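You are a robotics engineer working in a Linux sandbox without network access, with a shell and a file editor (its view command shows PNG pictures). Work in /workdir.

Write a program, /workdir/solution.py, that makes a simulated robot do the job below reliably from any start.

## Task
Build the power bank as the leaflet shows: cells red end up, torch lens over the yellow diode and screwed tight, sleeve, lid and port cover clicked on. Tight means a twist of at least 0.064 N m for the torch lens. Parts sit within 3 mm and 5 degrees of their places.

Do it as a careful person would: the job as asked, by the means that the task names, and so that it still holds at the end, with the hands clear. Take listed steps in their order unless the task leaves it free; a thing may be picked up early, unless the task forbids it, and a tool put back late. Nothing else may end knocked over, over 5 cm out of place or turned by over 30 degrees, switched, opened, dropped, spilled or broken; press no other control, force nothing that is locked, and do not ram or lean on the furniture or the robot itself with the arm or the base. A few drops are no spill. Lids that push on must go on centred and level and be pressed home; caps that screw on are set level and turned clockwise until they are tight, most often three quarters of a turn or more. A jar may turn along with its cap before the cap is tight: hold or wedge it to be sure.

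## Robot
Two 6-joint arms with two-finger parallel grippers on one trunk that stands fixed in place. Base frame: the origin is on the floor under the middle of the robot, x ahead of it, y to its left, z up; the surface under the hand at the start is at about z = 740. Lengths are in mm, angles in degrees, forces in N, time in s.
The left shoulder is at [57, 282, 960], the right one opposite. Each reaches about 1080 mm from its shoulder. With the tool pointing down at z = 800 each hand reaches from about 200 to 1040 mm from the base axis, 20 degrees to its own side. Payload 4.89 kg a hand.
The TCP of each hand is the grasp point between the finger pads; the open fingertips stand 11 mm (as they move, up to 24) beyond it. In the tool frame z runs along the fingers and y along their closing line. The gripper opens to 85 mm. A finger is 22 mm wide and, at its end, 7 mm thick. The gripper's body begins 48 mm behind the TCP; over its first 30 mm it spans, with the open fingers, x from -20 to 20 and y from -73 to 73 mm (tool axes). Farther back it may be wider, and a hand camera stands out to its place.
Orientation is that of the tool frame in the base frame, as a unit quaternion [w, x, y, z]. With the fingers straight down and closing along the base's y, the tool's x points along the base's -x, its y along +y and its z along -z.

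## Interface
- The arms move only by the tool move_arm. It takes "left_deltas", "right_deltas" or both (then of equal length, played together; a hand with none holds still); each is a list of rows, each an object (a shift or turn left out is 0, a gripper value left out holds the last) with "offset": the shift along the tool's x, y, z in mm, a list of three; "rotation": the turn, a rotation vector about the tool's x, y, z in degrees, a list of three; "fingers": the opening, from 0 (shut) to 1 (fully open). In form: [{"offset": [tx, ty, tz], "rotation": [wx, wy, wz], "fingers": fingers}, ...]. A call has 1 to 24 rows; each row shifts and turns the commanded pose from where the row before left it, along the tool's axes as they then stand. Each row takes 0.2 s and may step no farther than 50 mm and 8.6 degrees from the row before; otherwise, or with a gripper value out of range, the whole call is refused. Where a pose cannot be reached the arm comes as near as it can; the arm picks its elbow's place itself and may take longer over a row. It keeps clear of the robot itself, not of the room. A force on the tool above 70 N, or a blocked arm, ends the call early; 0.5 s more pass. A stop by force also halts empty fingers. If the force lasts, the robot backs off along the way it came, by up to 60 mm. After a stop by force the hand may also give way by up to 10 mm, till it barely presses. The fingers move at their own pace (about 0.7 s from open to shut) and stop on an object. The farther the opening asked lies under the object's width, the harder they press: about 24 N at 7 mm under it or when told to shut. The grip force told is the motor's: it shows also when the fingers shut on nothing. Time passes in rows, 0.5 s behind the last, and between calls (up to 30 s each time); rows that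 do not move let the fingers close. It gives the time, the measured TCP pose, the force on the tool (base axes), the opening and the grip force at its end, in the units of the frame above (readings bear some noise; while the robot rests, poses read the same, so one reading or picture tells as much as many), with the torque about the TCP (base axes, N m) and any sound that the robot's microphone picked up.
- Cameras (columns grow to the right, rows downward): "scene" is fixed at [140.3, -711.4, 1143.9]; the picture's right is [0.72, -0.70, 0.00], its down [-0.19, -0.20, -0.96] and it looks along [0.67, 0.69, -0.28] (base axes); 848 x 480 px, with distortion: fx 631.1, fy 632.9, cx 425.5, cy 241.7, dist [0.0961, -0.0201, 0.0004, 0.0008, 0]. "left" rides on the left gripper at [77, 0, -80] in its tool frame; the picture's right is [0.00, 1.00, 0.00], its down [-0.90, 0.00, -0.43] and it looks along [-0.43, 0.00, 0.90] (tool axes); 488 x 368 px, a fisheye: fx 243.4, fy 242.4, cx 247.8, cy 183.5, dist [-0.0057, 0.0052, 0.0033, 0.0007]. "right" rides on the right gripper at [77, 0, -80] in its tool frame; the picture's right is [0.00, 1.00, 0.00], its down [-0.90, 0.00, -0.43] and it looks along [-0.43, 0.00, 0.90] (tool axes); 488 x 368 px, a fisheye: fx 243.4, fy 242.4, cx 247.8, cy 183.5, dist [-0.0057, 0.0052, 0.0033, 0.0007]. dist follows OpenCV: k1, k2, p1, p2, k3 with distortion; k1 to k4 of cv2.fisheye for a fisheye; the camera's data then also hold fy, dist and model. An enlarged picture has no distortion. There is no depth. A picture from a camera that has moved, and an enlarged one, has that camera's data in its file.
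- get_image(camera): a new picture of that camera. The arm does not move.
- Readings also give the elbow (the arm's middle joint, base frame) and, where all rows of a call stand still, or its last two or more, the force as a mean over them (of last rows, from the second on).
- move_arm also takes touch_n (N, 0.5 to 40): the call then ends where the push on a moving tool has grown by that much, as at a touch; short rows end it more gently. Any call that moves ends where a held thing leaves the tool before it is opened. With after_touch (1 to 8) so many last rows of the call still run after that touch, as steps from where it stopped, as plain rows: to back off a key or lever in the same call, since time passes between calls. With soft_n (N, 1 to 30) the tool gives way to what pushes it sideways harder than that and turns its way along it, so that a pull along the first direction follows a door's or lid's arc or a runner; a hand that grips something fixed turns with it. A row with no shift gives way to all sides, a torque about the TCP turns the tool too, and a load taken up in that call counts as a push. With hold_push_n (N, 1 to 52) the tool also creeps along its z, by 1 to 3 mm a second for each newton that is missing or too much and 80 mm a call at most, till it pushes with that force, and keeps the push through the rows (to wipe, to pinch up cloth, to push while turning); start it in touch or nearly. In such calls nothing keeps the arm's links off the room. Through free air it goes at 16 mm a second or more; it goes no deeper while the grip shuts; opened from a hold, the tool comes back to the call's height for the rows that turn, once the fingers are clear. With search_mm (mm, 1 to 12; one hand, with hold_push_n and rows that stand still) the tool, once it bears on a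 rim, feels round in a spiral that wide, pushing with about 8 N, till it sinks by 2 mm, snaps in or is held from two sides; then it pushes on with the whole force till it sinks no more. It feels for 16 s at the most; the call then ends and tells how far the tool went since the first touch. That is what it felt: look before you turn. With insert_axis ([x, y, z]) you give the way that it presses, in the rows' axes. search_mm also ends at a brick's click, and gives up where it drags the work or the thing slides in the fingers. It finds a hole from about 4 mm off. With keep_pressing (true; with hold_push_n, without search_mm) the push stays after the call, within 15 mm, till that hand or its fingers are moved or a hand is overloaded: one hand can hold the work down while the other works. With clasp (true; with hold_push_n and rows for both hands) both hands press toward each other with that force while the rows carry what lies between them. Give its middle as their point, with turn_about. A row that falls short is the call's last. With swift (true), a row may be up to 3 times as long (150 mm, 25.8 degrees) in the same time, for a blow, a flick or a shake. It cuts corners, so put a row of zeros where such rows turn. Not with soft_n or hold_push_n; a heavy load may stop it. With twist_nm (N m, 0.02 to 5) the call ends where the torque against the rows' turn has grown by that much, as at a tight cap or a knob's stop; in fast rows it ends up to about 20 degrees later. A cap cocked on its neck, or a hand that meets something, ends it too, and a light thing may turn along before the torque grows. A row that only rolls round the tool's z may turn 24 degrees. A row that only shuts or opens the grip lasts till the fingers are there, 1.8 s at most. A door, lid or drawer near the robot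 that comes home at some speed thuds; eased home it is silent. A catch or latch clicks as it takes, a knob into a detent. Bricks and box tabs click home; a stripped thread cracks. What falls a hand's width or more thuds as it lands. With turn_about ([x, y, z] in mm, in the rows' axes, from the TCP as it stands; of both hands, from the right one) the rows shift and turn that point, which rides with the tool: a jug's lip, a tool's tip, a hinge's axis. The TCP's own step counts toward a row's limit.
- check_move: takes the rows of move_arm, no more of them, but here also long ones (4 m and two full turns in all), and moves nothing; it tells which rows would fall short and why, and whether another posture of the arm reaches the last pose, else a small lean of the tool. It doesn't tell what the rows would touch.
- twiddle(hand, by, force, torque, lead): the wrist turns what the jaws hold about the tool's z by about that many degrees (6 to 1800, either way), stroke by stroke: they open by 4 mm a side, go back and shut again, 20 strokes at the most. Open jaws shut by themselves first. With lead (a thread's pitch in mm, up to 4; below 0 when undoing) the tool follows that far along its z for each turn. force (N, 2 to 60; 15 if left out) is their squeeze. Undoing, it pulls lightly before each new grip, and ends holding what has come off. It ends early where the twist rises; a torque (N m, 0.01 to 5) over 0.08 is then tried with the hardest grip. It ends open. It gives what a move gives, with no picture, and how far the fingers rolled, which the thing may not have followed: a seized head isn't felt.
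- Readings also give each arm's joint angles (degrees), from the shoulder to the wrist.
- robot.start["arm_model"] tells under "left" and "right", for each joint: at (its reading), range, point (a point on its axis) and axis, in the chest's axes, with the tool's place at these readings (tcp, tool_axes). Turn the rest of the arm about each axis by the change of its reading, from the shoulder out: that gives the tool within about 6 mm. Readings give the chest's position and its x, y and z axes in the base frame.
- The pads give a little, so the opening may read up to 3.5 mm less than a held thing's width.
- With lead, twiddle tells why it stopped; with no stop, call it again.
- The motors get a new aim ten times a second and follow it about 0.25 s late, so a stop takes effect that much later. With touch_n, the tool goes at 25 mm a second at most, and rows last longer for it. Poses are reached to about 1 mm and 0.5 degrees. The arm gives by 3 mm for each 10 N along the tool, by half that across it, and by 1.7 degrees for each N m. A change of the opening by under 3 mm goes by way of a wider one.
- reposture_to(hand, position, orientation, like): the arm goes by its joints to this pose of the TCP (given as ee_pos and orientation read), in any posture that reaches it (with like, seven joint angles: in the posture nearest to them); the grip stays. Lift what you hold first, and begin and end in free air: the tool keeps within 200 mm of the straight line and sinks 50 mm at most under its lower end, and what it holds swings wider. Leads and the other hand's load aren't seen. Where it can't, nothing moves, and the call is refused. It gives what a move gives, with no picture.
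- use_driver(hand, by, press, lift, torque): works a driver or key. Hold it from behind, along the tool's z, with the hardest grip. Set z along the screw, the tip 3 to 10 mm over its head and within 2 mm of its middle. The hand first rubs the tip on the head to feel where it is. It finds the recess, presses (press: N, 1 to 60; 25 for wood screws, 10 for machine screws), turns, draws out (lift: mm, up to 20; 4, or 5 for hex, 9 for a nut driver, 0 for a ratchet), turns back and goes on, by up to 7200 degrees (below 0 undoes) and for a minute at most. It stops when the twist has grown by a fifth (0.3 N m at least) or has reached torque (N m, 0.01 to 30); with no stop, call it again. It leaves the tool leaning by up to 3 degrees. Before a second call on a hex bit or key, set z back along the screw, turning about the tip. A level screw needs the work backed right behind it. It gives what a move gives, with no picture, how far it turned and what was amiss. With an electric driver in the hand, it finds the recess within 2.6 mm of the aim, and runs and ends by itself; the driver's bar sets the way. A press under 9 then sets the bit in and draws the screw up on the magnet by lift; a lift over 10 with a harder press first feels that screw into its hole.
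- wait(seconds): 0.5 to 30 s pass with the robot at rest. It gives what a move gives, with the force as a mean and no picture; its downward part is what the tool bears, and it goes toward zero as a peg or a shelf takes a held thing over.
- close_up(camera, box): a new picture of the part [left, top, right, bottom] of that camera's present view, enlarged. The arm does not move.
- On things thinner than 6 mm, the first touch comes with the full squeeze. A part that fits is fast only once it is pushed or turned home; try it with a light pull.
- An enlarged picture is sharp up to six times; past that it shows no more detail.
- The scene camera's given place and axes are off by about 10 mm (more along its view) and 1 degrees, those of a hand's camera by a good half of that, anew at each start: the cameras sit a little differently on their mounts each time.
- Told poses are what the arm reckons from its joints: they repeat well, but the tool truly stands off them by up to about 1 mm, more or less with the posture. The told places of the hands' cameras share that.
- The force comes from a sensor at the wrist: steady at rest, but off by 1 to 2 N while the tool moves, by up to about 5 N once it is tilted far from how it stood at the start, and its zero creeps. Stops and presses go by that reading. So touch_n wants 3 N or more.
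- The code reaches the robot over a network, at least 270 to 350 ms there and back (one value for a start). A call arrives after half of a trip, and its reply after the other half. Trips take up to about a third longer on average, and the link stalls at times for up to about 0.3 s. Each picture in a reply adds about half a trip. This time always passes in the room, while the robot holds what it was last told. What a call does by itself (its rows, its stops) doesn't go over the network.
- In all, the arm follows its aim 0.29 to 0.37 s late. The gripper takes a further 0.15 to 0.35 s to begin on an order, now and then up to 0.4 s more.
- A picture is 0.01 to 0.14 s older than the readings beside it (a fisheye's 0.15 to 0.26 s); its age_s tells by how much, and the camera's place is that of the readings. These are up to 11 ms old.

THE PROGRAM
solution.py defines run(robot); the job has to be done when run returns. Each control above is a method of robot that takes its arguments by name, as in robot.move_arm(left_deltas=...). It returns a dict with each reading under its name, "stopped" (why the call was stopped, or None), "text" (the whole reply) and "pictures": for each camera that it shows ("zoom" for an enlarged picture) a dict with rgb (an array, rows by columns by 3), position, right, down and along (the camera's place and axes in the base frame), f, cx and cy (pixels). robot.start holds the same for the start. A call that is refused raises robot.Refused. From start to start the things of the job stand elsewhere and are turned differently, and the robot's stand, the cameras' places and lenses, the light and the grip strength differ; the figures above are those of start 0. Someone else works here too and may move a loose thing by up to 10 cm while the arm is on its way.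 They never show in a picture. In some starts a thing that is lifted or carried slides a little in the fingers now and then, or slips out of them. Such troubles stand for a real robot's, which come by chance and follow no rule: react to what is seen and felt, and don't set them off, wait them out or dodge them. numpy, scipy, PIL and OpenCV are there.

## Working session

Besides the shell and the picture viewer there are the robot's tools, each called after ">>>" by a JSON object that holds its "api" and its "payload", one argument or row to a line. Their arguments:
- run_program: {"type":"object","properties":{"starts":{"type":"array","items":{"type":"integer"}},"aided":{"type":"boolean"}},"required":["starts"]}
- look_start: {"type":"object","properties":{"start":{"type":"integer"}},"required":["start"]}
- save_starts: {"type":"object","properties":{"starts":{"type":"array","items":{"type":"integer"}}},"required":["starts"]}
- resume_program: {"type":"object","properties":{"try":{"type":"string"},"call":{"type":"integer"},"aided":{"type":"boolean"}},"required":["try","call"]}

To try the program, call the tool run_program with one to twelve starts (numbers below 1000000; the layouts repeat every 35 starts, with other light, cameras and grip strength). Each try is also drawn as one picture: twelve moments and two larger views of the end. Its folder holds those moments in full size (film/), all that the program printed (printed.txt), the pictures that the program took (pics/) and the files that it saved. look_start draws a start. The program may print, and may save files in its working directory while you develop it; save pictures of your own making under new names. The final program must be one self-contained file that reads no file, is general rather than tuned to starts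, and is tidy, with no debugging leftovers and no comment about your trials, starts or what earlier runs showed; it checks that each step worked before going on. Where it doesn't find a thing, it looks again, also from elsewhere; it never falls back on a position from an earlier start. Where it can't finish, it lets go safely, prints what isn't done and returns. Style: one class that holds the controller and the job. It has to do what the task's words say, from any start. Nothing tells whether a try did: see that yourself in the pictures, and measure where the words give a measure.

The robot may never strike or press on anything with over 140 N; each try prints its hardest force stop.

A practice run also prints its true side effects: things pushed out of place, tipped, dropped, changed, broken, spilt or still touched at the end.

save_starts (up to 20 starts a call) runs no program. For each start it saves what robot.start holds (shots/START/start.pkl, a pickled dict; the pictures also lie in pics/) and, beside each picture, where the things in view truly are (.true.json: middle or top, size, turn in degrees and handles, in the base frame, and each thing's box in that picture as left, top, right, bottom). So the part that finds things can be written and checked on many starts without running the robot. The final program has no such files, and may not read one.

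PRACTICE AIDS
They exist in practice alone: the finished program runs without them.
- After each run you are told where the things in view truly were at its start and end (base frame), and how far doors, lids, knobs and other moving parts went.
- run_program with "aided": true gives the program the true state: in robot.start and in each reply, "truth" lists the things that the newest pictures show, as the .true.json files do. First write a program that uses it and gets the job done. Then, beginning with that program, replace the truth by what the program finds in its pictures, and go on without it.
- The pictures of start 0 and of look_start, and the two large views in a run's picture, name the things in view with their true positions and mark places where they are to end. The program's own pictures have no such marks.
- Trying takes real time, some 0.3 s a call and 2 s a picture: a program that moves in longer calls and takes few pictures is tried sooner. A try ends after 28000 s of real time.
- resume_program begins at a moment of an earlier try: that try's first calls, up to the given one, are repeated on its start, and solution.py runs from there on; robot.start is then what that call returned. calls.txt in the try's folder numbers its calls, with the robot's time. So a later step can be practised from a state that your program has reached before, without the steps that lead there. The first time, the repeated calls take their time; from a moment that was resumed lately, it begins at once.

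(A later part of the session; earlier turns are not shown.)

View /workdir/tmp/a.png

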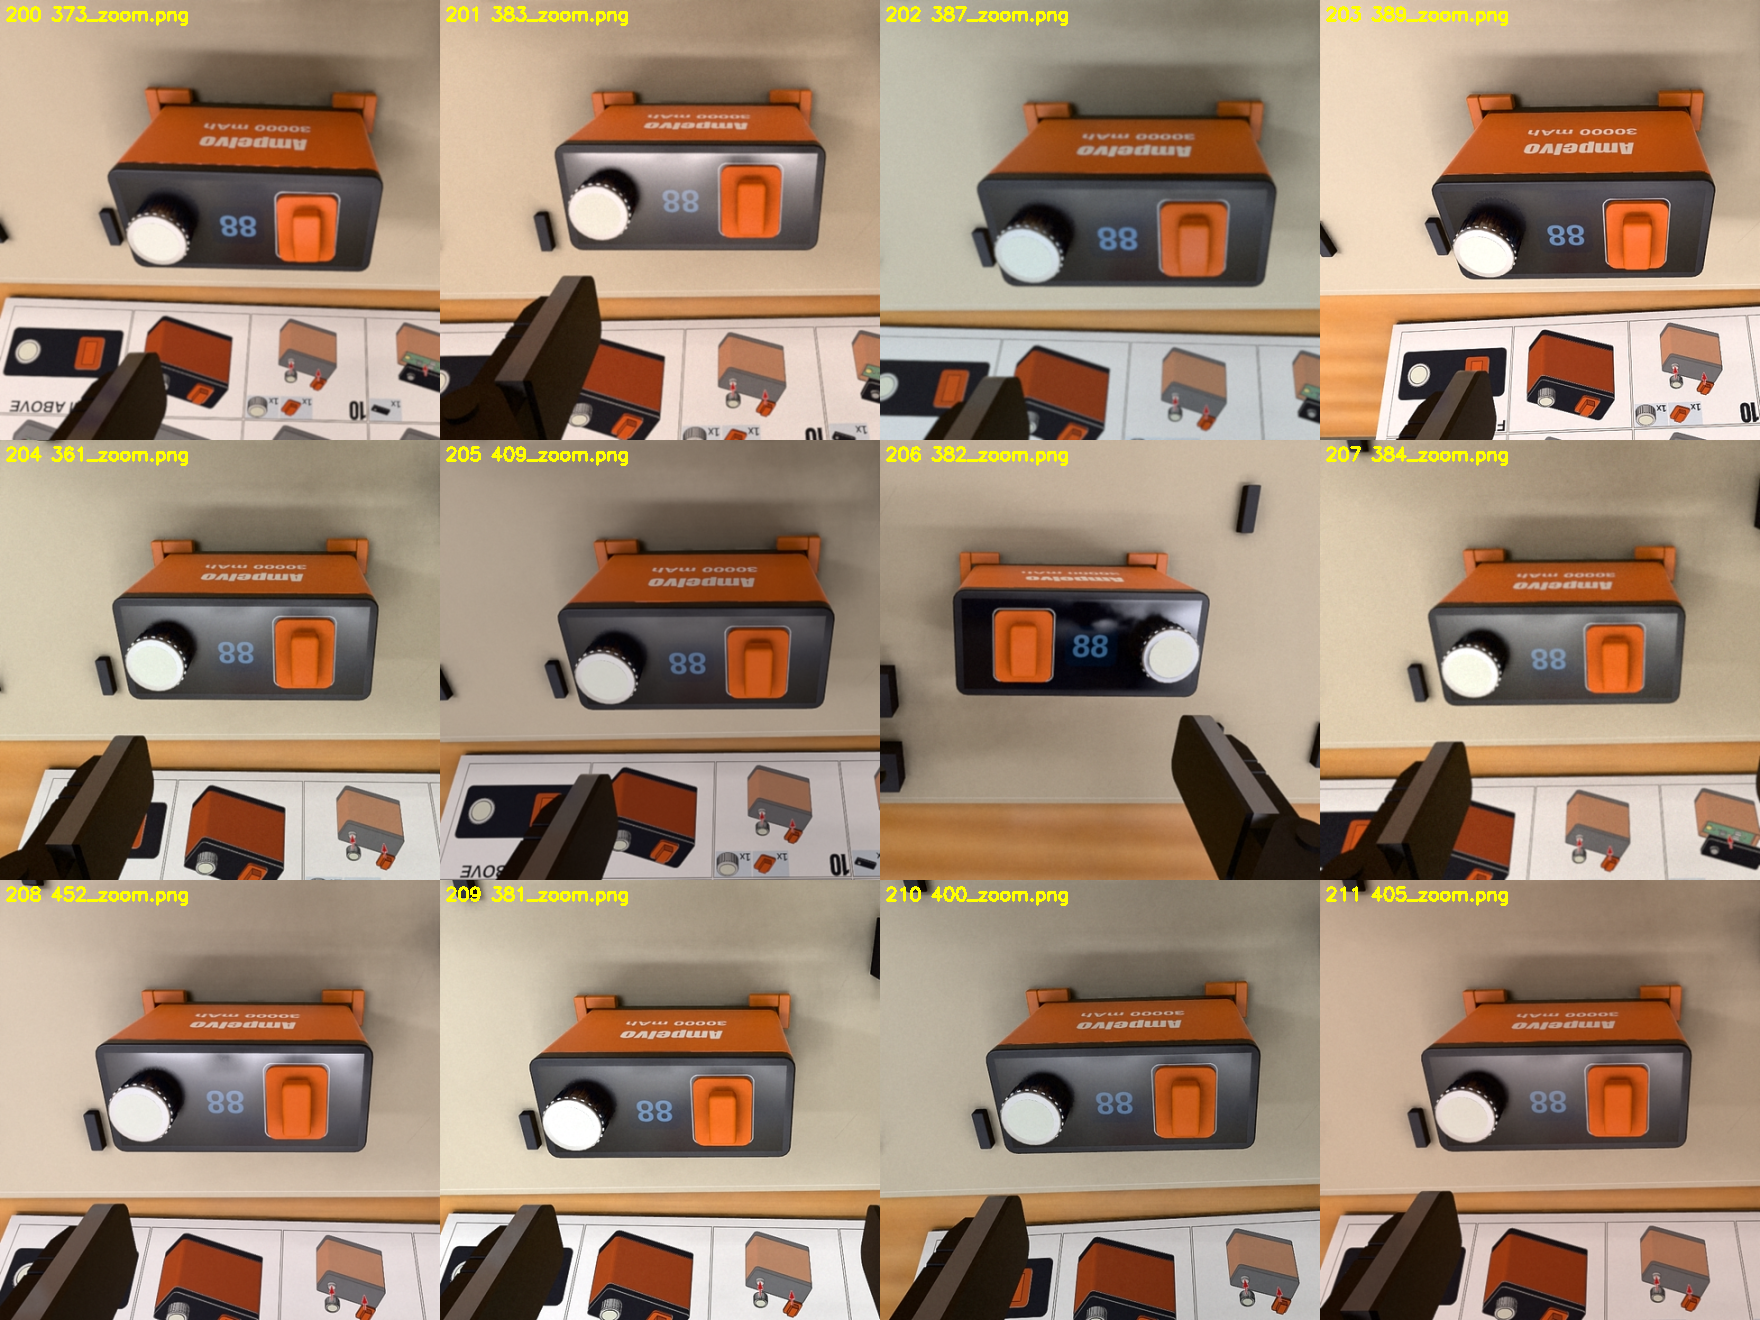

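```bash
cd /workdir; for s in 200 201 202 203 204 205 206 207 208 209 210 211; do echo "== $s"; cat runs/059_start$s/printed.txt | cut -c1-200; done; tail -25 runs/059_start209/calls.txt | cut -c1-200
```

```text
== 200
The power bank is built.
== 201
Trying again: the sleeve left the fingers.
The power bank is built.
== 202
The power bank is built.
== 203
Trying again: the cell was not seen in the fingers.
The power bank is built.
== 204
The power bank is built.
== 205
Trying again: the cell did not go in.
The power bank is built.
== 206
The power bank is built.
== 207
Trying again: the torch lens was not caught.
The power bank is built.
== 208
Trying again: the cell left the fingers.
Trying again: the cell left the fingers.
The power bank is built.
== 209
Trying again: the torch lens was not caught.
The power bank is built.
== 210
Trying again: the lid is not fast yet.
The power bank is built.
== 211
Trying again: the sleeve left the fingers.
Trying again: the lid left the fingers.
The power bank is built.
312 887.8 s move_arm
313 889.9 s move_arm
314 892.0 s move_arm
315 894.2 s move_arm
316 896.3 s move_arm
317 898.4 s move_arm
318 900.5 s move_arm
319 902.7 s move_arm
320 905.8 s move_arm
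321 906.1 s close_up
322 910.8 s move_arm
323 911.1 s close_up
324 915.8 s move_arm
325 917.5 s move_arm
326 923.4 s move_arm
327 926.9 s move_arm
328 927.3 s close_up
329 929.4 s move_arm
330 931.8 s move_arm
331 933.6 s move_arm
332 935.7 s move_arm
333 938.8 s move_arm
334 939.1 s close_up
335 944.0 s move_arm
336 945.9 s move_arm
```

```bash
cd /workdir; cat src/e_job.py
```

```text
# The job

def grip(width, top, tips, span=0.0, fitting=(-1, -1), base=rigid(), scrapes=False, settles=rigid()):
    """A way to take a part: between faces that far apart and that high, up to span beside their middle.

    tips are the heights of the fingertips, in order of preference. fitting is the hand's greatest tilt and
    shift for fitting the part; without it the grip only serves to move the part. The fingers come down
    the z of the base, a frame in the part's own, and close along its y. In a grip that scrapes,
    the corners of the tilted fingers feel for the ground and close along it. settles is how they move the part.
    """
    return Record(width=width, top=top, tips=tips, span=span, fitting=fitting, base=base,
                  scrapes=scrapes, settles=settles)


def thin_grips(width, top, depth):
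    sides = (((24, 30), rigid()), ((-1, -1), rigid(z=top, pitch=180)))
    return [grip(width, top, (tip,), 42, fitting, base, scrapes)
            for fitting, base in sides for tip, scrapes in ((-depth, False), (-0.6, True))]


GRIPS = {"minus plate": thin_grips(42.8, 2, 3.2),
         "deep holder": [grip(46, 30, (14, 20), 45, (24, 30))],
         "cell": [grip(18, 65, (49,), fitting=(24, 0))],
         "shallow holder": [grip(46, 11.5, (3, 5.5, 7.5, 8.8), 45, (24, 30))],
         "plus plate": thin_grips(42.8, 2, 3.7),
         "circuit board": thin_grips(36, 1.6, 2.6),
         "sleeve": [grip(52, 74, (54,), 45, (16, 15))],
         "lid": [grip(52, 14, (6.5, 1, 9), 45, (16, 15))],
         "torch lens": [grip(25, 14, (3,), fitting=(0, 0))],
         "port cover": [grip(12, 14, (4.2,), fitting=(16, 0)), grip(24, 14, (4.2,), base=rigid(yaw=90))]}


def step(name, on, z, lead, x=0.0, y=0.0, yaw=0.0, ledge=-np.inf, falls=False, clicks=0.0, pull=0.0, screws=False):
    """A part's place over the mat, centred on the part that it goes on.

    lead is how far it slides in, ledge how high over that place the fingertips have to stop,
    falls whether it drops the rest of the way, clicks the hardest push for its catch, and pull
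    how far the hand pulls to try that catch.
    """
    return Record(name=name, on=KINDS[on] if isinstance(on, str) else on, offset=rigid(x, y, z, yaw),
                  lead=lead, ledge=ledge, falls=falls, clicks=clicks, pull=pull, screws=screws)


STEPS = [step("minus plate", "jig", 4, 0, ledge=7.5, falls=True),
         step("deep holder", "jig", 6, 4),
         *[step("cell", deep_holder(BORES[count:]), 6, 12, x, y, ledge=67, falls=True)
           for count, (x, y) in enumerate(BORES)],
         step("shallow holder", "cell pack", 61.5, 9.5),
         step("plus plate", "shallow holder", 73, 6, ledge=0),
         step("circuit board", "plus plate", 75, 4, ledge=0),
         step("sleeve", "circuit board", 10, 68, clicks=20, pull=3.5),
         step("lid", "sleeve", 79.5, 5, clicks=24, pull=3.5),
         step("torch lens", "lid", 93.5, 7, NECK, screws=True),
         step("port cover", "lid", 93.5, 3, PORTS, yaw=90, clicks=11)]
LEVELS = {"jig": 0.0, "cell pack": 6.0, **{step.name: step.offset[2, 3] for step in STEPS}}
FEELING = [(0, 0), (1, 0), (-1, 0), (0, 1), (0, -1), (1.5, 1.5), (-1.5, 1.5), (-1.5, -1.5), (1.5, -1.5)]
THREAD_LENGTH, THREAD_PITCH = 2.8, 1.0

# The bench around the jig, with x away from the robot and z from the mat up

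TABLE_HEIGHT, MAT = 740.0, Record(xs=(-158, 116), ys=(-364, 350), thickness=8.0)
FLOOR = np.vstack([block((-500, 600), (-900, 900), (-60, -MAT.thickness)), block(MAT.xs, MAT.ys, (-30, 0))])
RACK = np.vstack([walls(30, 212, 0, 20, 5)] + [slab(30, 22, 0, 20, y=y) for y in (-63, -21, 21, 63)]
                 + [slab(30, 12, 0, 20, y=y) for y in (-100, 100)])
STANDS = np.vstack([posed(rigid(x, 216), RACK) for x in (-120, -60)]
                   + [slab(length, 6, 0, 8, x, y + side * apart) for side in (-1, 1)
                      for length, x, y, apart in ((34, -105, -155, 40), (34, -23, -295, 45), (30, 60, -155, 42))])
LEAFLET = posed(rigid(156, 33, -MAT.thickness, pitch=-50.5), block((0, 345), (-212, 212), (-6, 0)))
SIGNS = np.vstack([LEAFLET, block((165, 375), (-179, 245), (-8, 0)), block((115, 119), (-358, -282), (0, 57))])
AROUND_TRAYS = np.vstack([block((-220, 30), (-700, -389), (-8, 44)), block((-195, 5), (-680, -415), (0, 140)),
                          block((25, 310), (-700, -398), (-8, 15)),
                          block((-120, 180), (366, 600), (-8, 44)), block((-95, 155), (395, 580), (0, 110))])
OVER_THE_JIG = slab(112, 48, 0, 200)
PUT_DOWN_SPOTS = [(x, y) for x in (-235, -300) for y in (0, 130, -130, 260, -260)]

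# Where the cameras look, and by how much the hand is turned for it

SURVEYS = [[(x, y, 0) for y in (-290, -100, 90, 280) for x in (-185, 25)],
           [(x, y, 50) for y in (-320, -170, 0, 170, 300) for x in (-90, 140)]]
SEARCH = [(x, y, turn) for turn in (0, 60, -60) for y in (200, 380, 0, -200, -380) for x in (-90, 100, -300)]
FAR_SEARCH = [(-280, y, turn) for turn in (0, 60) for y in (580, -580)]

CRUISE = Record(height=82.0, step=45.0)
CARRY = Record(height=20.0, step=20.0)
STEEPEST_TILT = 55.0
GOOD_SCORE, FAIR_SCORE, FAINT_SCORE = 0.75, 0.68, 0.5
LENS_TORQUE = 0.09
ATTEMPTS = 20

UPRIGHT, UPSIDE_DOWN = [rigid()], [rigid(pitch=180)]
ON_END = [rigid(pitch=pitch) for pitch in (90, -90)]
ON_SIDE = [nudge([0, 0, 0, roll, 0, 0]) for roll in (90, -90)]
LEANING = [rigid(pitch=45) @ rigid(yaw=yaw) for yaw in (0, 90, 180, 270)]
TOPPLING = [rigid(pitch=80) @ rigid(yaw=yaw) for yaw in (0, 180)] + [nudge([0, 0, 0, roll, 0, 0]) for roll in (80, -80)]
ON_RIDGE = [nudge([0, 0, 0, roll, 0, 0]) for roll in (126, -126)]


def first_of(results):
    return next((result for result in results if result is not None), None)


def solids_of(part):
    return posed(part.pose, part.kind.solids)


def same_poses(kind, pose):
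    """All poses in which a part would look the same."""
    return [pose @ rigid(yaw=yaw) for yaw in range(0, 360, kind.period or 15)]


def nearest(poses, wanted):
    return max(poses, key=lambda pose: np.trace(pose[:3, :3].T @ wanted[:3, :3]))


def sits(kind, pose, place, above=2.7):
    """Whether a part is in its place, its underside at most that much too high or too low."""
    error = inv(place) @ nearest(same_poses(kind, pose), place)
    half = kind.solids[:, 12:14].max(0)
    corners = np.array([(x * half[0], y * half[1], 0) for x in (-1, 1) for y in (-1, 1)])
    turn = norm(turn_between(np.eye(4), error)) if kind.period else slant(error[:3, 2])
    return norm(middle_of(kind, error)[:2]) < 2.7 and abs(carried(error, corners)[:, 2]).max() < above and turn < 4


def downward(tools):
    return tools[tools[:, 2, 2] < -np.cos(np.radians(STEEPEST_TILT))]


def placing_tools(places, hold):
    """Poses of the tool that bring a held part to one of the places with the fingers on either side of it."""
    tools = downward(places @ inv(hold))
    return tools[abs(tools[:, 2, 1]) < 0.2]


def fallen_grips(kind, turn):
    """Ways to take a part that lies turned that way."""
    length, width, top = abs(turn[:3, :3]) @ (*2 * kind.solids[:, 12:14].max(0), kind.height)
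    base, tip = rigid(z=kind.height / 2) @ inv(turn) @ rigid(z=-top / 2), max(top / 2 - 7, top - 30)
    return [grip(across, top, (tip, tip + 2.5), max(along / 2 - 12, 6), base=base @ rigid(yaw=yaw))
            for yaw, along, across in ((0, length, width), (90, width, length)) if across < 76]


def grips_from_above(part):
    """The grips that suit a part as it lies. A thin part with one long edge propped up is taken with level fingers."""
    kind, up = part.kind, part.pose[2, :3]
    grips = GRIPS[kind.name] + [grip for turn in ON_END + ON_SIDE + UPSIDE_DOWN for grip in fallen_grips(kind, turn)]
    if kind.height < 3 and 0.08 < abs(up[1]) < 0.5 and abs(up[0]) < 0.1:
        ground = rigid(*part.pose[:2, 3], lowest(solids_of(part)), heading(part.pose[:3, 0]))
        base, side = inv(part.pose) @ ground, grips[0 if up[2] > 0 else 2]
        grips.append(grip(side.width, side.top, (-0.6,), 42, base=base, scrapes=True, settles=base @ inv(side.base)))
    return [grip for grip in grips if slant(grip.base[:3, 2], up) < 60]


def grasps(part, fitting):
    """Poses of the tool in a part's frame for fitting it or for only moving it, the handiest first.

    A hand that leans reaches farther; the part then settles square between the fingers.
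    """
    kind, found = part.kind, []
    for grip in grips_from_above(part):
        steepest, farthest = grip.fitting if fitting else (48, grip.span)
        shifts = np.linspace(-grip.span, grip.span, 7) if grip.span else [0]
        yaws = (0, 180) if kind.period == 360 or slant(grip.base[:3, 2]) > 1 else (0,)
        for tilt, lean, shift, (rank, tip), spare, yaw in itertools.product(
                range(-48, 49, 8), (0,) if fitting else (0, -7, 7), shifts, enumerate(grip.tips), (16, 8), yaws):
            sag = (grip.width + spare + 16) / 2 * np.sin(np.radians(abs(lean)))
            if (abs(tilt) > steepest or abs(shift) > farthest or grip.scrapes and abs(tilt) < 16
                    or lean and (not kind.period or tip + 1.7 * sag > grip.top - 3)):
                continue
            height = tip + sag + 11 * np.sin(np.radians(abs(tilt)))
            middle = grip.base @ rigid(z=height, yaw=yaw) @ rigid(shift) @ FINGERS_DOWN
            hand = rigid(pitch=tilt) @ rigid(z=-finger_length(grip.width))
            cost = abs(tilt) / 2.5 + 1.5 * abs(lean) + abs(shift) / 4 + (shift / 15) ** 2 + 3 * rank + (16 - spare) / 2
            tool = shifted(middle @ nudge([0, 0, 0, lean, 0, 0]) @ hand, 3 * grip.scrapes * grip.base[:3, 2])
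            hold = inv(middle @ hand) @ grip.settles
            found.append(Record(tool=tool, hold=hold, cost=cost + 12 * grip.scrapes, scrapes=grip.scrapes,
                                width=grip.width, opening=min(grip.width + spare, 85)))
    return sorted(found, key=lambda grasp: grasp.cost)
```

```bash
cd /workdir; sed -n 1,330p src/f_class.py
```

```text
class PowerBankBuilder:
    """Moves the arms, keeps track of the parts and builds the power bank.

    InterruptedError ends one attempt at a step; RuntimeError ends the job.
    """

    def __init__(self, robot):
        self.robot, self.reading = robot, robot.start
        self.arms = [self.make_arm(name, side) for name, side in (("right", -1), ("left", 1))]
        self.bench = rigid(z=TABLE_HEIGHT + MAT.thickness)
        self.fixtures = NOTHING
        self.parts, self.failed_grips, self.last_seen = [], [], []
        self.sounds, self.sounds_settled, self.seats = [], 0, {}
        self.jig = self.stack = self.stack_view = None
        self.steps_done = self.pushes = 0

    def make_arm(self, name, side):
        picture = self.reading["pictures"][name]
        arm = Record(name=name, side=side, mount=np.eye(4), load=None, tare=np.zeros(3), lens=picture,
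                     base=np.add(self.reading["chest position"], self.reading["arm_model"][name]["point"][0]))
        arm.aim = self.tool_pose(arm)
        arm.camera = inv(arm.aim) @ camera_pose(picture)
        arm.home = rigid(*(arm.base + (400, -20 * side, 60))) @ FINGERS_DOWN
        return arm

    # Readings and motion

    def call(self, control, **arguments):
        try:
            self.reading = getattr(self.robot, control)(**arguments)
        except self.robot.Refused as refusal:
            raise InterruptedError(f"{control} was refused ({refusal})") from refusal
        self.listen(self.reading)

    def listen(self, reply):
        """Notes the sounds of catches: a snap as one takes, a pop as one lets go."""
        self.sounds += re.findall("snap|pop", str(reply.get("heard", "")))

    def latched(self, since):
        return self.sounds[since:][-1:] == ["snap"]

    def tool_pose(self, arm):
        w, x, y, z = self.reading[f"{arm.name}_orientation"]
        return frame(self.reading[f"{arm.name}_ee_pos"], Rotation.from_quat([x, y, z, w]).as_matrix())

    def opening(self, arm):
        return self.reading[f"{arm.name}_grip_width"]

    def force(self, arm):
        return self.reading[f"{arm.name}_wrist_force"] - arm.tare

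    def twist(self, arm):
        return self.reading[f"{arm.name}_ft_torque"][2]

    def move(self, arm, route, step=45.0, rest=1, **options):
        """Follows a route and rests at its end; tells whether nothing stopped the hand."""
        rows, reached = rows_through(arm.aim, route, step)
        rows += [{"offset": [0, 0, 0]}] * rest
        track = np.array([arm.aim, *reached])
        for first in range(0, len(rows), 24):
            self.call("move_arm", **{f"{arm.name}_deltas": rows[first:first + 24]}, **options)
            stopped = self.reading["stopped"] or any("out of reach" in key for key in self.reading)
            if stopped:
                break
        actual = self.tool_pose(arm)
        if not stopped:
            arm.aim = track[-1]
            if options or rest < 3 and abs(self.force(arm)[2]) < 3:
                error = np.r_[0.3 * (inv(arm.aim) @ actual)[:3, 3], 0.2 * turn_between(arm.aim, actual)]
                arm.aim = arm.aim @ nudge(error)
        elif "as was asked" in self.reading["text"]:
            row = np.argmin(norm((track[1:, :3, 3] + track[:-1, :3, 3]) / 2 - actual[:3, 3], axis=1))
            way = unit(track[row + 1, :3, 3] - track[row, :3, 3])
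            arm.aim = shifted(track[row + 1], way * (way @ (actual[:3, 3] - track[row + 1, :3, 3])))
        else:
            arm.aim = actual
        self.check_load(arm)
        return not stopped

    def grip(self, arm, opening):
        self.call("move_arm", **{f"{arm.name}_deltas": [{"fingers": min(opening / 85, 1.0)}]})

    def zero_force(self, arm, route=()):
        """Comes to rest in free air and counts forces from there."""
        self.move(arm, route, step=15, rest=3)
        arm.tare = arm.tare + self.force(arm)

    def check_load(self, arm):
        part = arm.load
        if part and self.opening(arm) < part.width - 3:
            arm.load, self.last_seen = None, [self.tool_pose(arm)[:3, 3]]
            self.lose(part, "left the fingers")

    def solids_of_parts(self, without=None):
        held = [arm.load for arm in self.arms] + [without]
        standing = [part for part in self.parts if not any(part is other for other in held)]
        return np.vstack([NOTHING, *map(solids_of, standing)])

    def things(self, without=None):
        """The solids of what stands on the bench."""
        return np.vstack([self.fixtures, self.solids_of_parts(without)])

    def obstacles(self, without=None):
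        return np.vstack([posed(self.bench, FLOOR), self.things(without)])

    def moving_solids(self, arm, opening=None):
        openings = [self.opening(arm), opening or self.opening(arm)]
        hand = hand_solids(max(openings), min(openings))
        return np.vstack([hand, posed(arm.load.hold, arm.load.kind.solids)]) if arm.load else hand

    def aloft(self, arm, pose, moving):
        """The pose, raised until the moving solids are clear of everything.

        A load stays low, so that it cannot fall far, as long as the places of all parts are known.
        """
        obstacles = self.obstacles()
        height = (CARRY if arm.load and not any(map(self.missing, GRIPS)) else CRUISE).height
        pose = shifted(pose, UP * max(0, self.bench[2, 3] + height - lowest(posed(pose, moving))))
        for _ in range(80):
            if clearance(posed(within_reach(arm, pose), moving), obstacles) > 12:
                break
            pose = shifted(pose, 4 * UP)
        return within_reach(arm, pose)

    def travel(self, arm, pose, opening=None):
        """Rises, sets the fingers and goes over everything to a pose, or to the nearest free one above it."""
        for other in self.arms:
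            if other is not arm and pose is not arm.home and norm(other.aim[:3, 3] - other.home[:3, 3]) > 30:
                self.travel(other, other.home)
        moving, step = self.moving_solids(arm, opening), (CARRY if arm.load else CRUISE).step
        way_up = column(arm, arm.aim, self.aloft(arm, arm.aim, moving)[2, 3] - arm.aim[2, 3])[-2::-1]
        fingers = [opening] if opening and abs(opening - self.opening(arm)) > 2 else []
        first, *middle, last = between(arm, way_up[-1], self.aloft(arm, pose, moving), step - 5)
        middle = [shifted(passed, -100 * UP) if arm.load else passed for passed in middle]
        crossing = [self.aloft(arm, passed, moving) for passed in (first, *middle, last)]
        order = np.arange(len(crossing))
        heights = np.array([passed[2, 3] for passed in crossing])
        rises = (heights - 15 * np.maximum(abs(order[:, None] - order) - 1, 0)).max(1) - heights
        ramps = [within_reach(arm, shifted(passed, rise * UP)) for passed, rise in zip(crossing, rises)]
        if not self.move(arm, way_up + fingers + ramps + crossing[-1:], step):
            raise InterruptedError(f"the {arm.name} arm was stopped on its way")

    def lower(self, arm, pose, step=5.0, touch=5.0, near=2.0):
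        """Feels its way down to a pose; tells whether it came that near before it bore on something."""
        for _ in range(8):
            if self.move(arm, column(arm, pose, max(arm.aim[2, 3] - pose[2, 3], 0)), step, rest=0, touch_n=touch):
                return True
            touched = self.tool_pose(arm)[2, 3]
            if touched < pose[2, 3] + near:
                return True
            self.move(arm, [shifted(arm.aim, -2.5 * UP)], rest=2)
            if touched - self.tool_pose(arm)[2, 3] < 1.2:
                break
        self.ease(arm, 2)
        return False

    def ease(self, arm, pull=0.0):
        """Takes the push off the tool, or pulls it up by some millimetres."""
        self.move(arm, [shifted(arm.aim, UP * (self.tool_pose(arm)[2, 3] - arm.aim[2, 3] + pull))], step=2, rest=3)

    # Looking

    def look(self, arm, point, radius):
        """A close-up of the room within a radius of a point."""
        tool, lens = self.tool_pose(arm), arm.lens
        ray = carried(inv(tool @ arm.camera), point)
        middle = (lens["cx"], lens["cy"]) + lens["f"] * np.arccos(unit(ray)[2]) * unit(ray[:2])
        size, half = np.array(lens["rgb"].shape[1::-1]), max(lens["f"] * np.arctan(radius / norm(ray)), 32)
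        middle = np.clip(middle, half / 2, size - half / 2)
        box = np.r_[np.maximum(middle - half, 0), np.minimum(middle + half, size)]
        reply = self.robot.close_up(camera=arm.name, box=[int(edge) for edge in box])
        self.listen(reply)
        hand = posed(tool, np.vstack([finger_solids(self.opening(arm)), PALM]))
        view = make_view(reply["pictures"]["zoom"], arm.mount, hand)
        view.arm, view.tool = arm, tool
        return view

    def visit(self, arm, point, distance, radius, turn=0.0, tilt=-5.0, ahead=20.0):
        """Brings the camera to that distance from a point, which it sees that far ahead of the tool's axis."""
        axes = rigid(yaw=heading(point - arm.base) + turn) @ FINGERS_DOWN @ rigid(pitch=tilt)
        sight = distance * rigid(pitch=-ahead)[:3, 2]
        self.travel(arm, shifted(axes, point - carried(axes, arm.camera[:3, 3] + sight)), 85)
        return self.look(arm, point, radius)

    def nearest_arm(self, point):
        return min(self.arms, key=lambda arm: norm(point - arm.base))

    def ground(self, point):
        x, y, _ = carried(inv(self.bench), point)
        on_mat = MAT.xs[0] < x < MAT.xs[1] and MAT.ys[0] < y < MAT.ys[1]
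        return self.bench[2, 3] - (0 if on_mat else MAT.thickness)

    def settle(self, view, kind, model, pose, others):
        """Fits a loose part; one that is about level on the table, the mat or its strips is put there exactly."""
        small = not kind.period or size_of(kind) < 30
        lean, spin = 0.1 if small else 5, 1 if kind.period else 0.001
        pose = fit_model([view], model, pose, [10, 10, 1, 0.1, 0.1, 10 * spin], others, reaches=(5, 4)).pose
        fit = fit_model([view], model, pose, [10, 10, 2 if small else 6, lean, lean, 10 * spin], others)
        top, ground = carried(fit.pose, kind.height * UP), self.ground(fit.pose[:3, 3])
        level = min([ground, ground + 8] if kind.height < 3 else [ground], key=lambda z: abs(z - fit.pose[2, 3]))
        if abs(level - fit.pose[2, 3]) > (12 if small else 5) or slant(fit.pose[:3, 2]) > 7:
            return fit
        sight = view.camera[:3, 3] - top
        x, y, _ = top + sight * (level + kind.height - top[2]) / sight[2]
        resting = fit_model([view], model, rigid(x, y, level, heading(fit.pose[:3, 0])),
                            [3, 3, 0.1 if small else 0.5, 0.05, 0.05, 3 * spin], others, reaches=(1.5, 1, 0.7))
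        return resting if resting.score > fit.score - (0.2 if small else 0.1) else fit

    def detect(self, view, kind, guess, radius, others, count=3):
        """Loose parts of a kind that a picture shows near the guess, the surest first."""
        fits = [self.settle(view, kind, model, pose, others) for model in kind.looks
                for pose in propose(view, model, guess, radius, np.arange(0, kind.period or 1, 4), count)]
        return sorted((fit for fit in fits if fit.score > GOOD_SCORE), key=merit, reverse=True)

    def measure(self, view, kind, guess, spread, others, radius=6, least=0.4, needed=GOOD_SCORE):
        """The pose of a part that is known to be near the guess, or None if the picture does not show it there."""
        spread = np.multiply(spread, [1, 1, 1, 1, 1, 1 if kind.period else 0.001])
        fits = [fit_model([view], model, pose, spread, others, least=least) for model in kind.looks
                for pose in [guess, *propose(view, model, guess, radius, (-4, 0, 4) if kind.period else (0,), 1)]]
        near = [fit for fit in fits if (abs((inv(guess) @ fit.pose)[:2, 3]) < 5 * spread[:2]).all()]
        best = max(near, key=merit, default=None)
        return best.pose if best and best.score > needed else None

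    def find_jig(self):
        arm, kind = self.arms[0], KINDS["jig"]
        for x, y in itertools.product((880, 760, 1000), (-40, 130, -210)):
            guess = rigid(x, y, self.bench[2, 3])
            view = self.visit(arm, guess[:3, 3], 380, 200)
            for fit in self.detect(view, kind, guess, 160, NOTHING):
                self.jig = Record(kind=kind, pose=fit.pose, fitted=True)
                self.parts.append(self.jig)
                return
        raise RuntimeError("the jig was not found")

    def calibrate(self, arm):
        """Finds how the camera really sits on the hand from several views of the jig."""
        jig, model = self.jig, self.jig.kind.looks[0]
        sides = ((0, 0, 25), (45, 15, 38), (80, -12, 15), (20, -25, 5), (-45, 15, 38), (-80, -12, 15), (-20, -25, 5))
        views = [self.visit(arm, jig.pose[:3, 3], 210, 90, *side) for side in sides]
        sightings = []
        for view in views:
            sight = unit(jig.pose[:3, 3] - view.camera[:3, 3])
            for depth in (0, 8, -8):
                guess = shifted(jig.pose, depth * sight)
                pose = self.measure(view, jig.kind, guess, [10, 10, 10, 2, 2, 3], NOTHING, 30)
                if pose is not None:
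                    sightings.append((view, pose))
                    break
        if len(sightings) < 4:
            raise RuntimeError(f"the {arm.name} camera does not see the jig")
        corners = np.array([(x, y, 0) for x in (-65, 65) for y in (-33, 33)])
        start = rigid(*jig.pose[:2, 3], self.bench[2, 3], heading(jig.pose[:3, 0]))

        def mismatch(change):
            true = carried(start @ nudge(change[:6]), corners)
            gaps = [carried(view.camera @ nudge(change[6:]) @ inv(view.camera) @ pose, corners) - true
                    for view, pose in sightings]
            return np.r_[np.ravel(gaps), change / (20, 20, 0.3, 0.01, 0.01, 5, 8, 8, 8, 1, 1, 1)]

        change = least_squares(mismatch, np.zeros(12)).x
        for view in views:
            view.camera = view.camera @ nudge(change[6:])
        fit = fit_model(views, model, start @ nudge(change[:6]), [5, 5, 0.3, 0.05, 0.05, 2], NOTHING,
                        [5, 5, 5, 1, 1, 1], reaches=(3, 2, 1.5, 1, 1, 0.7, 0.7, 0.7))
        if fit.score < GOOD_SCORE:
            raise RuntimeError(f"the {arm.name} camera could not be calibrated")
        arm.mount = arm.mount @ nudge(change[6:]) @ fit.mount
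        self.bench = rigid(*fit.pose[:2, 3], self.bench[2, 3], heading(fit.pose[:3, 0]) % 180 - 90)
        self.stack = jig.pose = self.bench @ rigid(yaw=-90)
        self.fixtures = posed(self.bench, np.vstack([STANDS, SIGNS, AROUND_TRAYS]))

    # Finding the parts

    def missing(self, name):
        return sum(step.name == name for step in STEPS) - sum(part.kind.name == name for part in self.parts)

    def loose(self, kind):
        return [part for part in self.parts if part.kind is kind and not part.fitted]

    def forget(self, part):
        self.parts = [other for other in self.parts if other is not part]

    def add_sightings(self, views):
        """Takes up those of the missing parts that the views show, the large ones first."""
        for kind in sorted((KINDS[name] for name in GRIPS if self.missing(name)), key=size_of, reverse=True):
            others = self.obstacles()
            fits = [fit for view in views
                    for fit in self.detect(view, kind, view.middle, 160, others, 14 if kind.name == "cell" else 3)]
            for fit in sorted(fits, key=merit, reverse=True):
                taken = np.vstack([posed(self.bench, np.vstack([FLOOR, SIGNS, AROUND_TRAYS])), self.solids_of_parts()])
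                overlap = -clearance(posed(fit.pose, kind.solids), taken)
                if self.missing(kind.name) and overlap < 0.8 * min(kind.height, 6):
                    self.parts.append(Record(kind=kind, pose=fit.pose, model=None, fitted=False))

    def overlook(self, x, y, turn):
        """A wide view of the bench around a point."""
        middle = self.bench @ rigid(x, y)
        view = self.visit(self.nearest_arm(middle[:3, 3]), middle[:3, 3], 330, 165, turn)
        view.middle = middle
        return view

    def survey(self):
        for spots in SURVEYS:
            if any(self.missing(name) for name in GRIPS):
                self.add_sightings([self.overlook(*spot) for spot in spots])

    def levelled(self, kind, pose):
        """The pose at rest on the ground, if a part is that near to it. Round parts get their x turned down."""
        if not kind.period and 30 < slant(pose[:3, 2]) < 170:
            pose = pose @ rigid(yaw=heading(-pose[2, :3]))
        turn = max(UPRIGHT + ON_END + ON_SIDE + UPSIDE_DOWN, key=lambda turn: turn[2, :3] @ pose[2, :3])
        middle, tilt = middle_of(kind, pose), np.radians(slant(turn[2, :3], pose[2, :3]))
        level = rigid(*middle[:2], self.ground(middle), heading((pose @ inv(turn))[:3, 0])) @ resting(kind, turn)
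        return level if np.hypot(norm(middle_of(kind, level) - middle), size_of(kind) * tilt) < 3 else pose

    def likeliest(self, part, fits, count, play):
        """The best fits that differ from each other and in which a part rests on something, within that play.

        A fit may reach farther into other parts, which it may have nudged, and into the room around the trays.
        """
        kind, chosen = part.kind, []
        supports = [posed(self.bench, solids) for solids in (FLOOR, np.vstack([STANDS, SIGNS]), AROUND_TRAYS)]
        supports, deepest = supports + [self.solids_of_parts(part)], (play, min(play, 7), 25, 13)
        for fit in sorted(fits, key=lambda fit: -fit.merit):
            middle = middle_of(kind, fit.pose)
            gaps = np.array([clearance(posed(fit.pose, kind.solids), support) for support in supports])
            new = all(norm(middle - middle_of(kind, other.pose)) > 6 or slant(fit.pose[:3, 2], other.pose[:3, 2]) > 15
                      for other in chosen)
            if len(chosen) < count and new and gaps.min() < play and (-gaps < deepest).all():
                chosen.append(fit)
```

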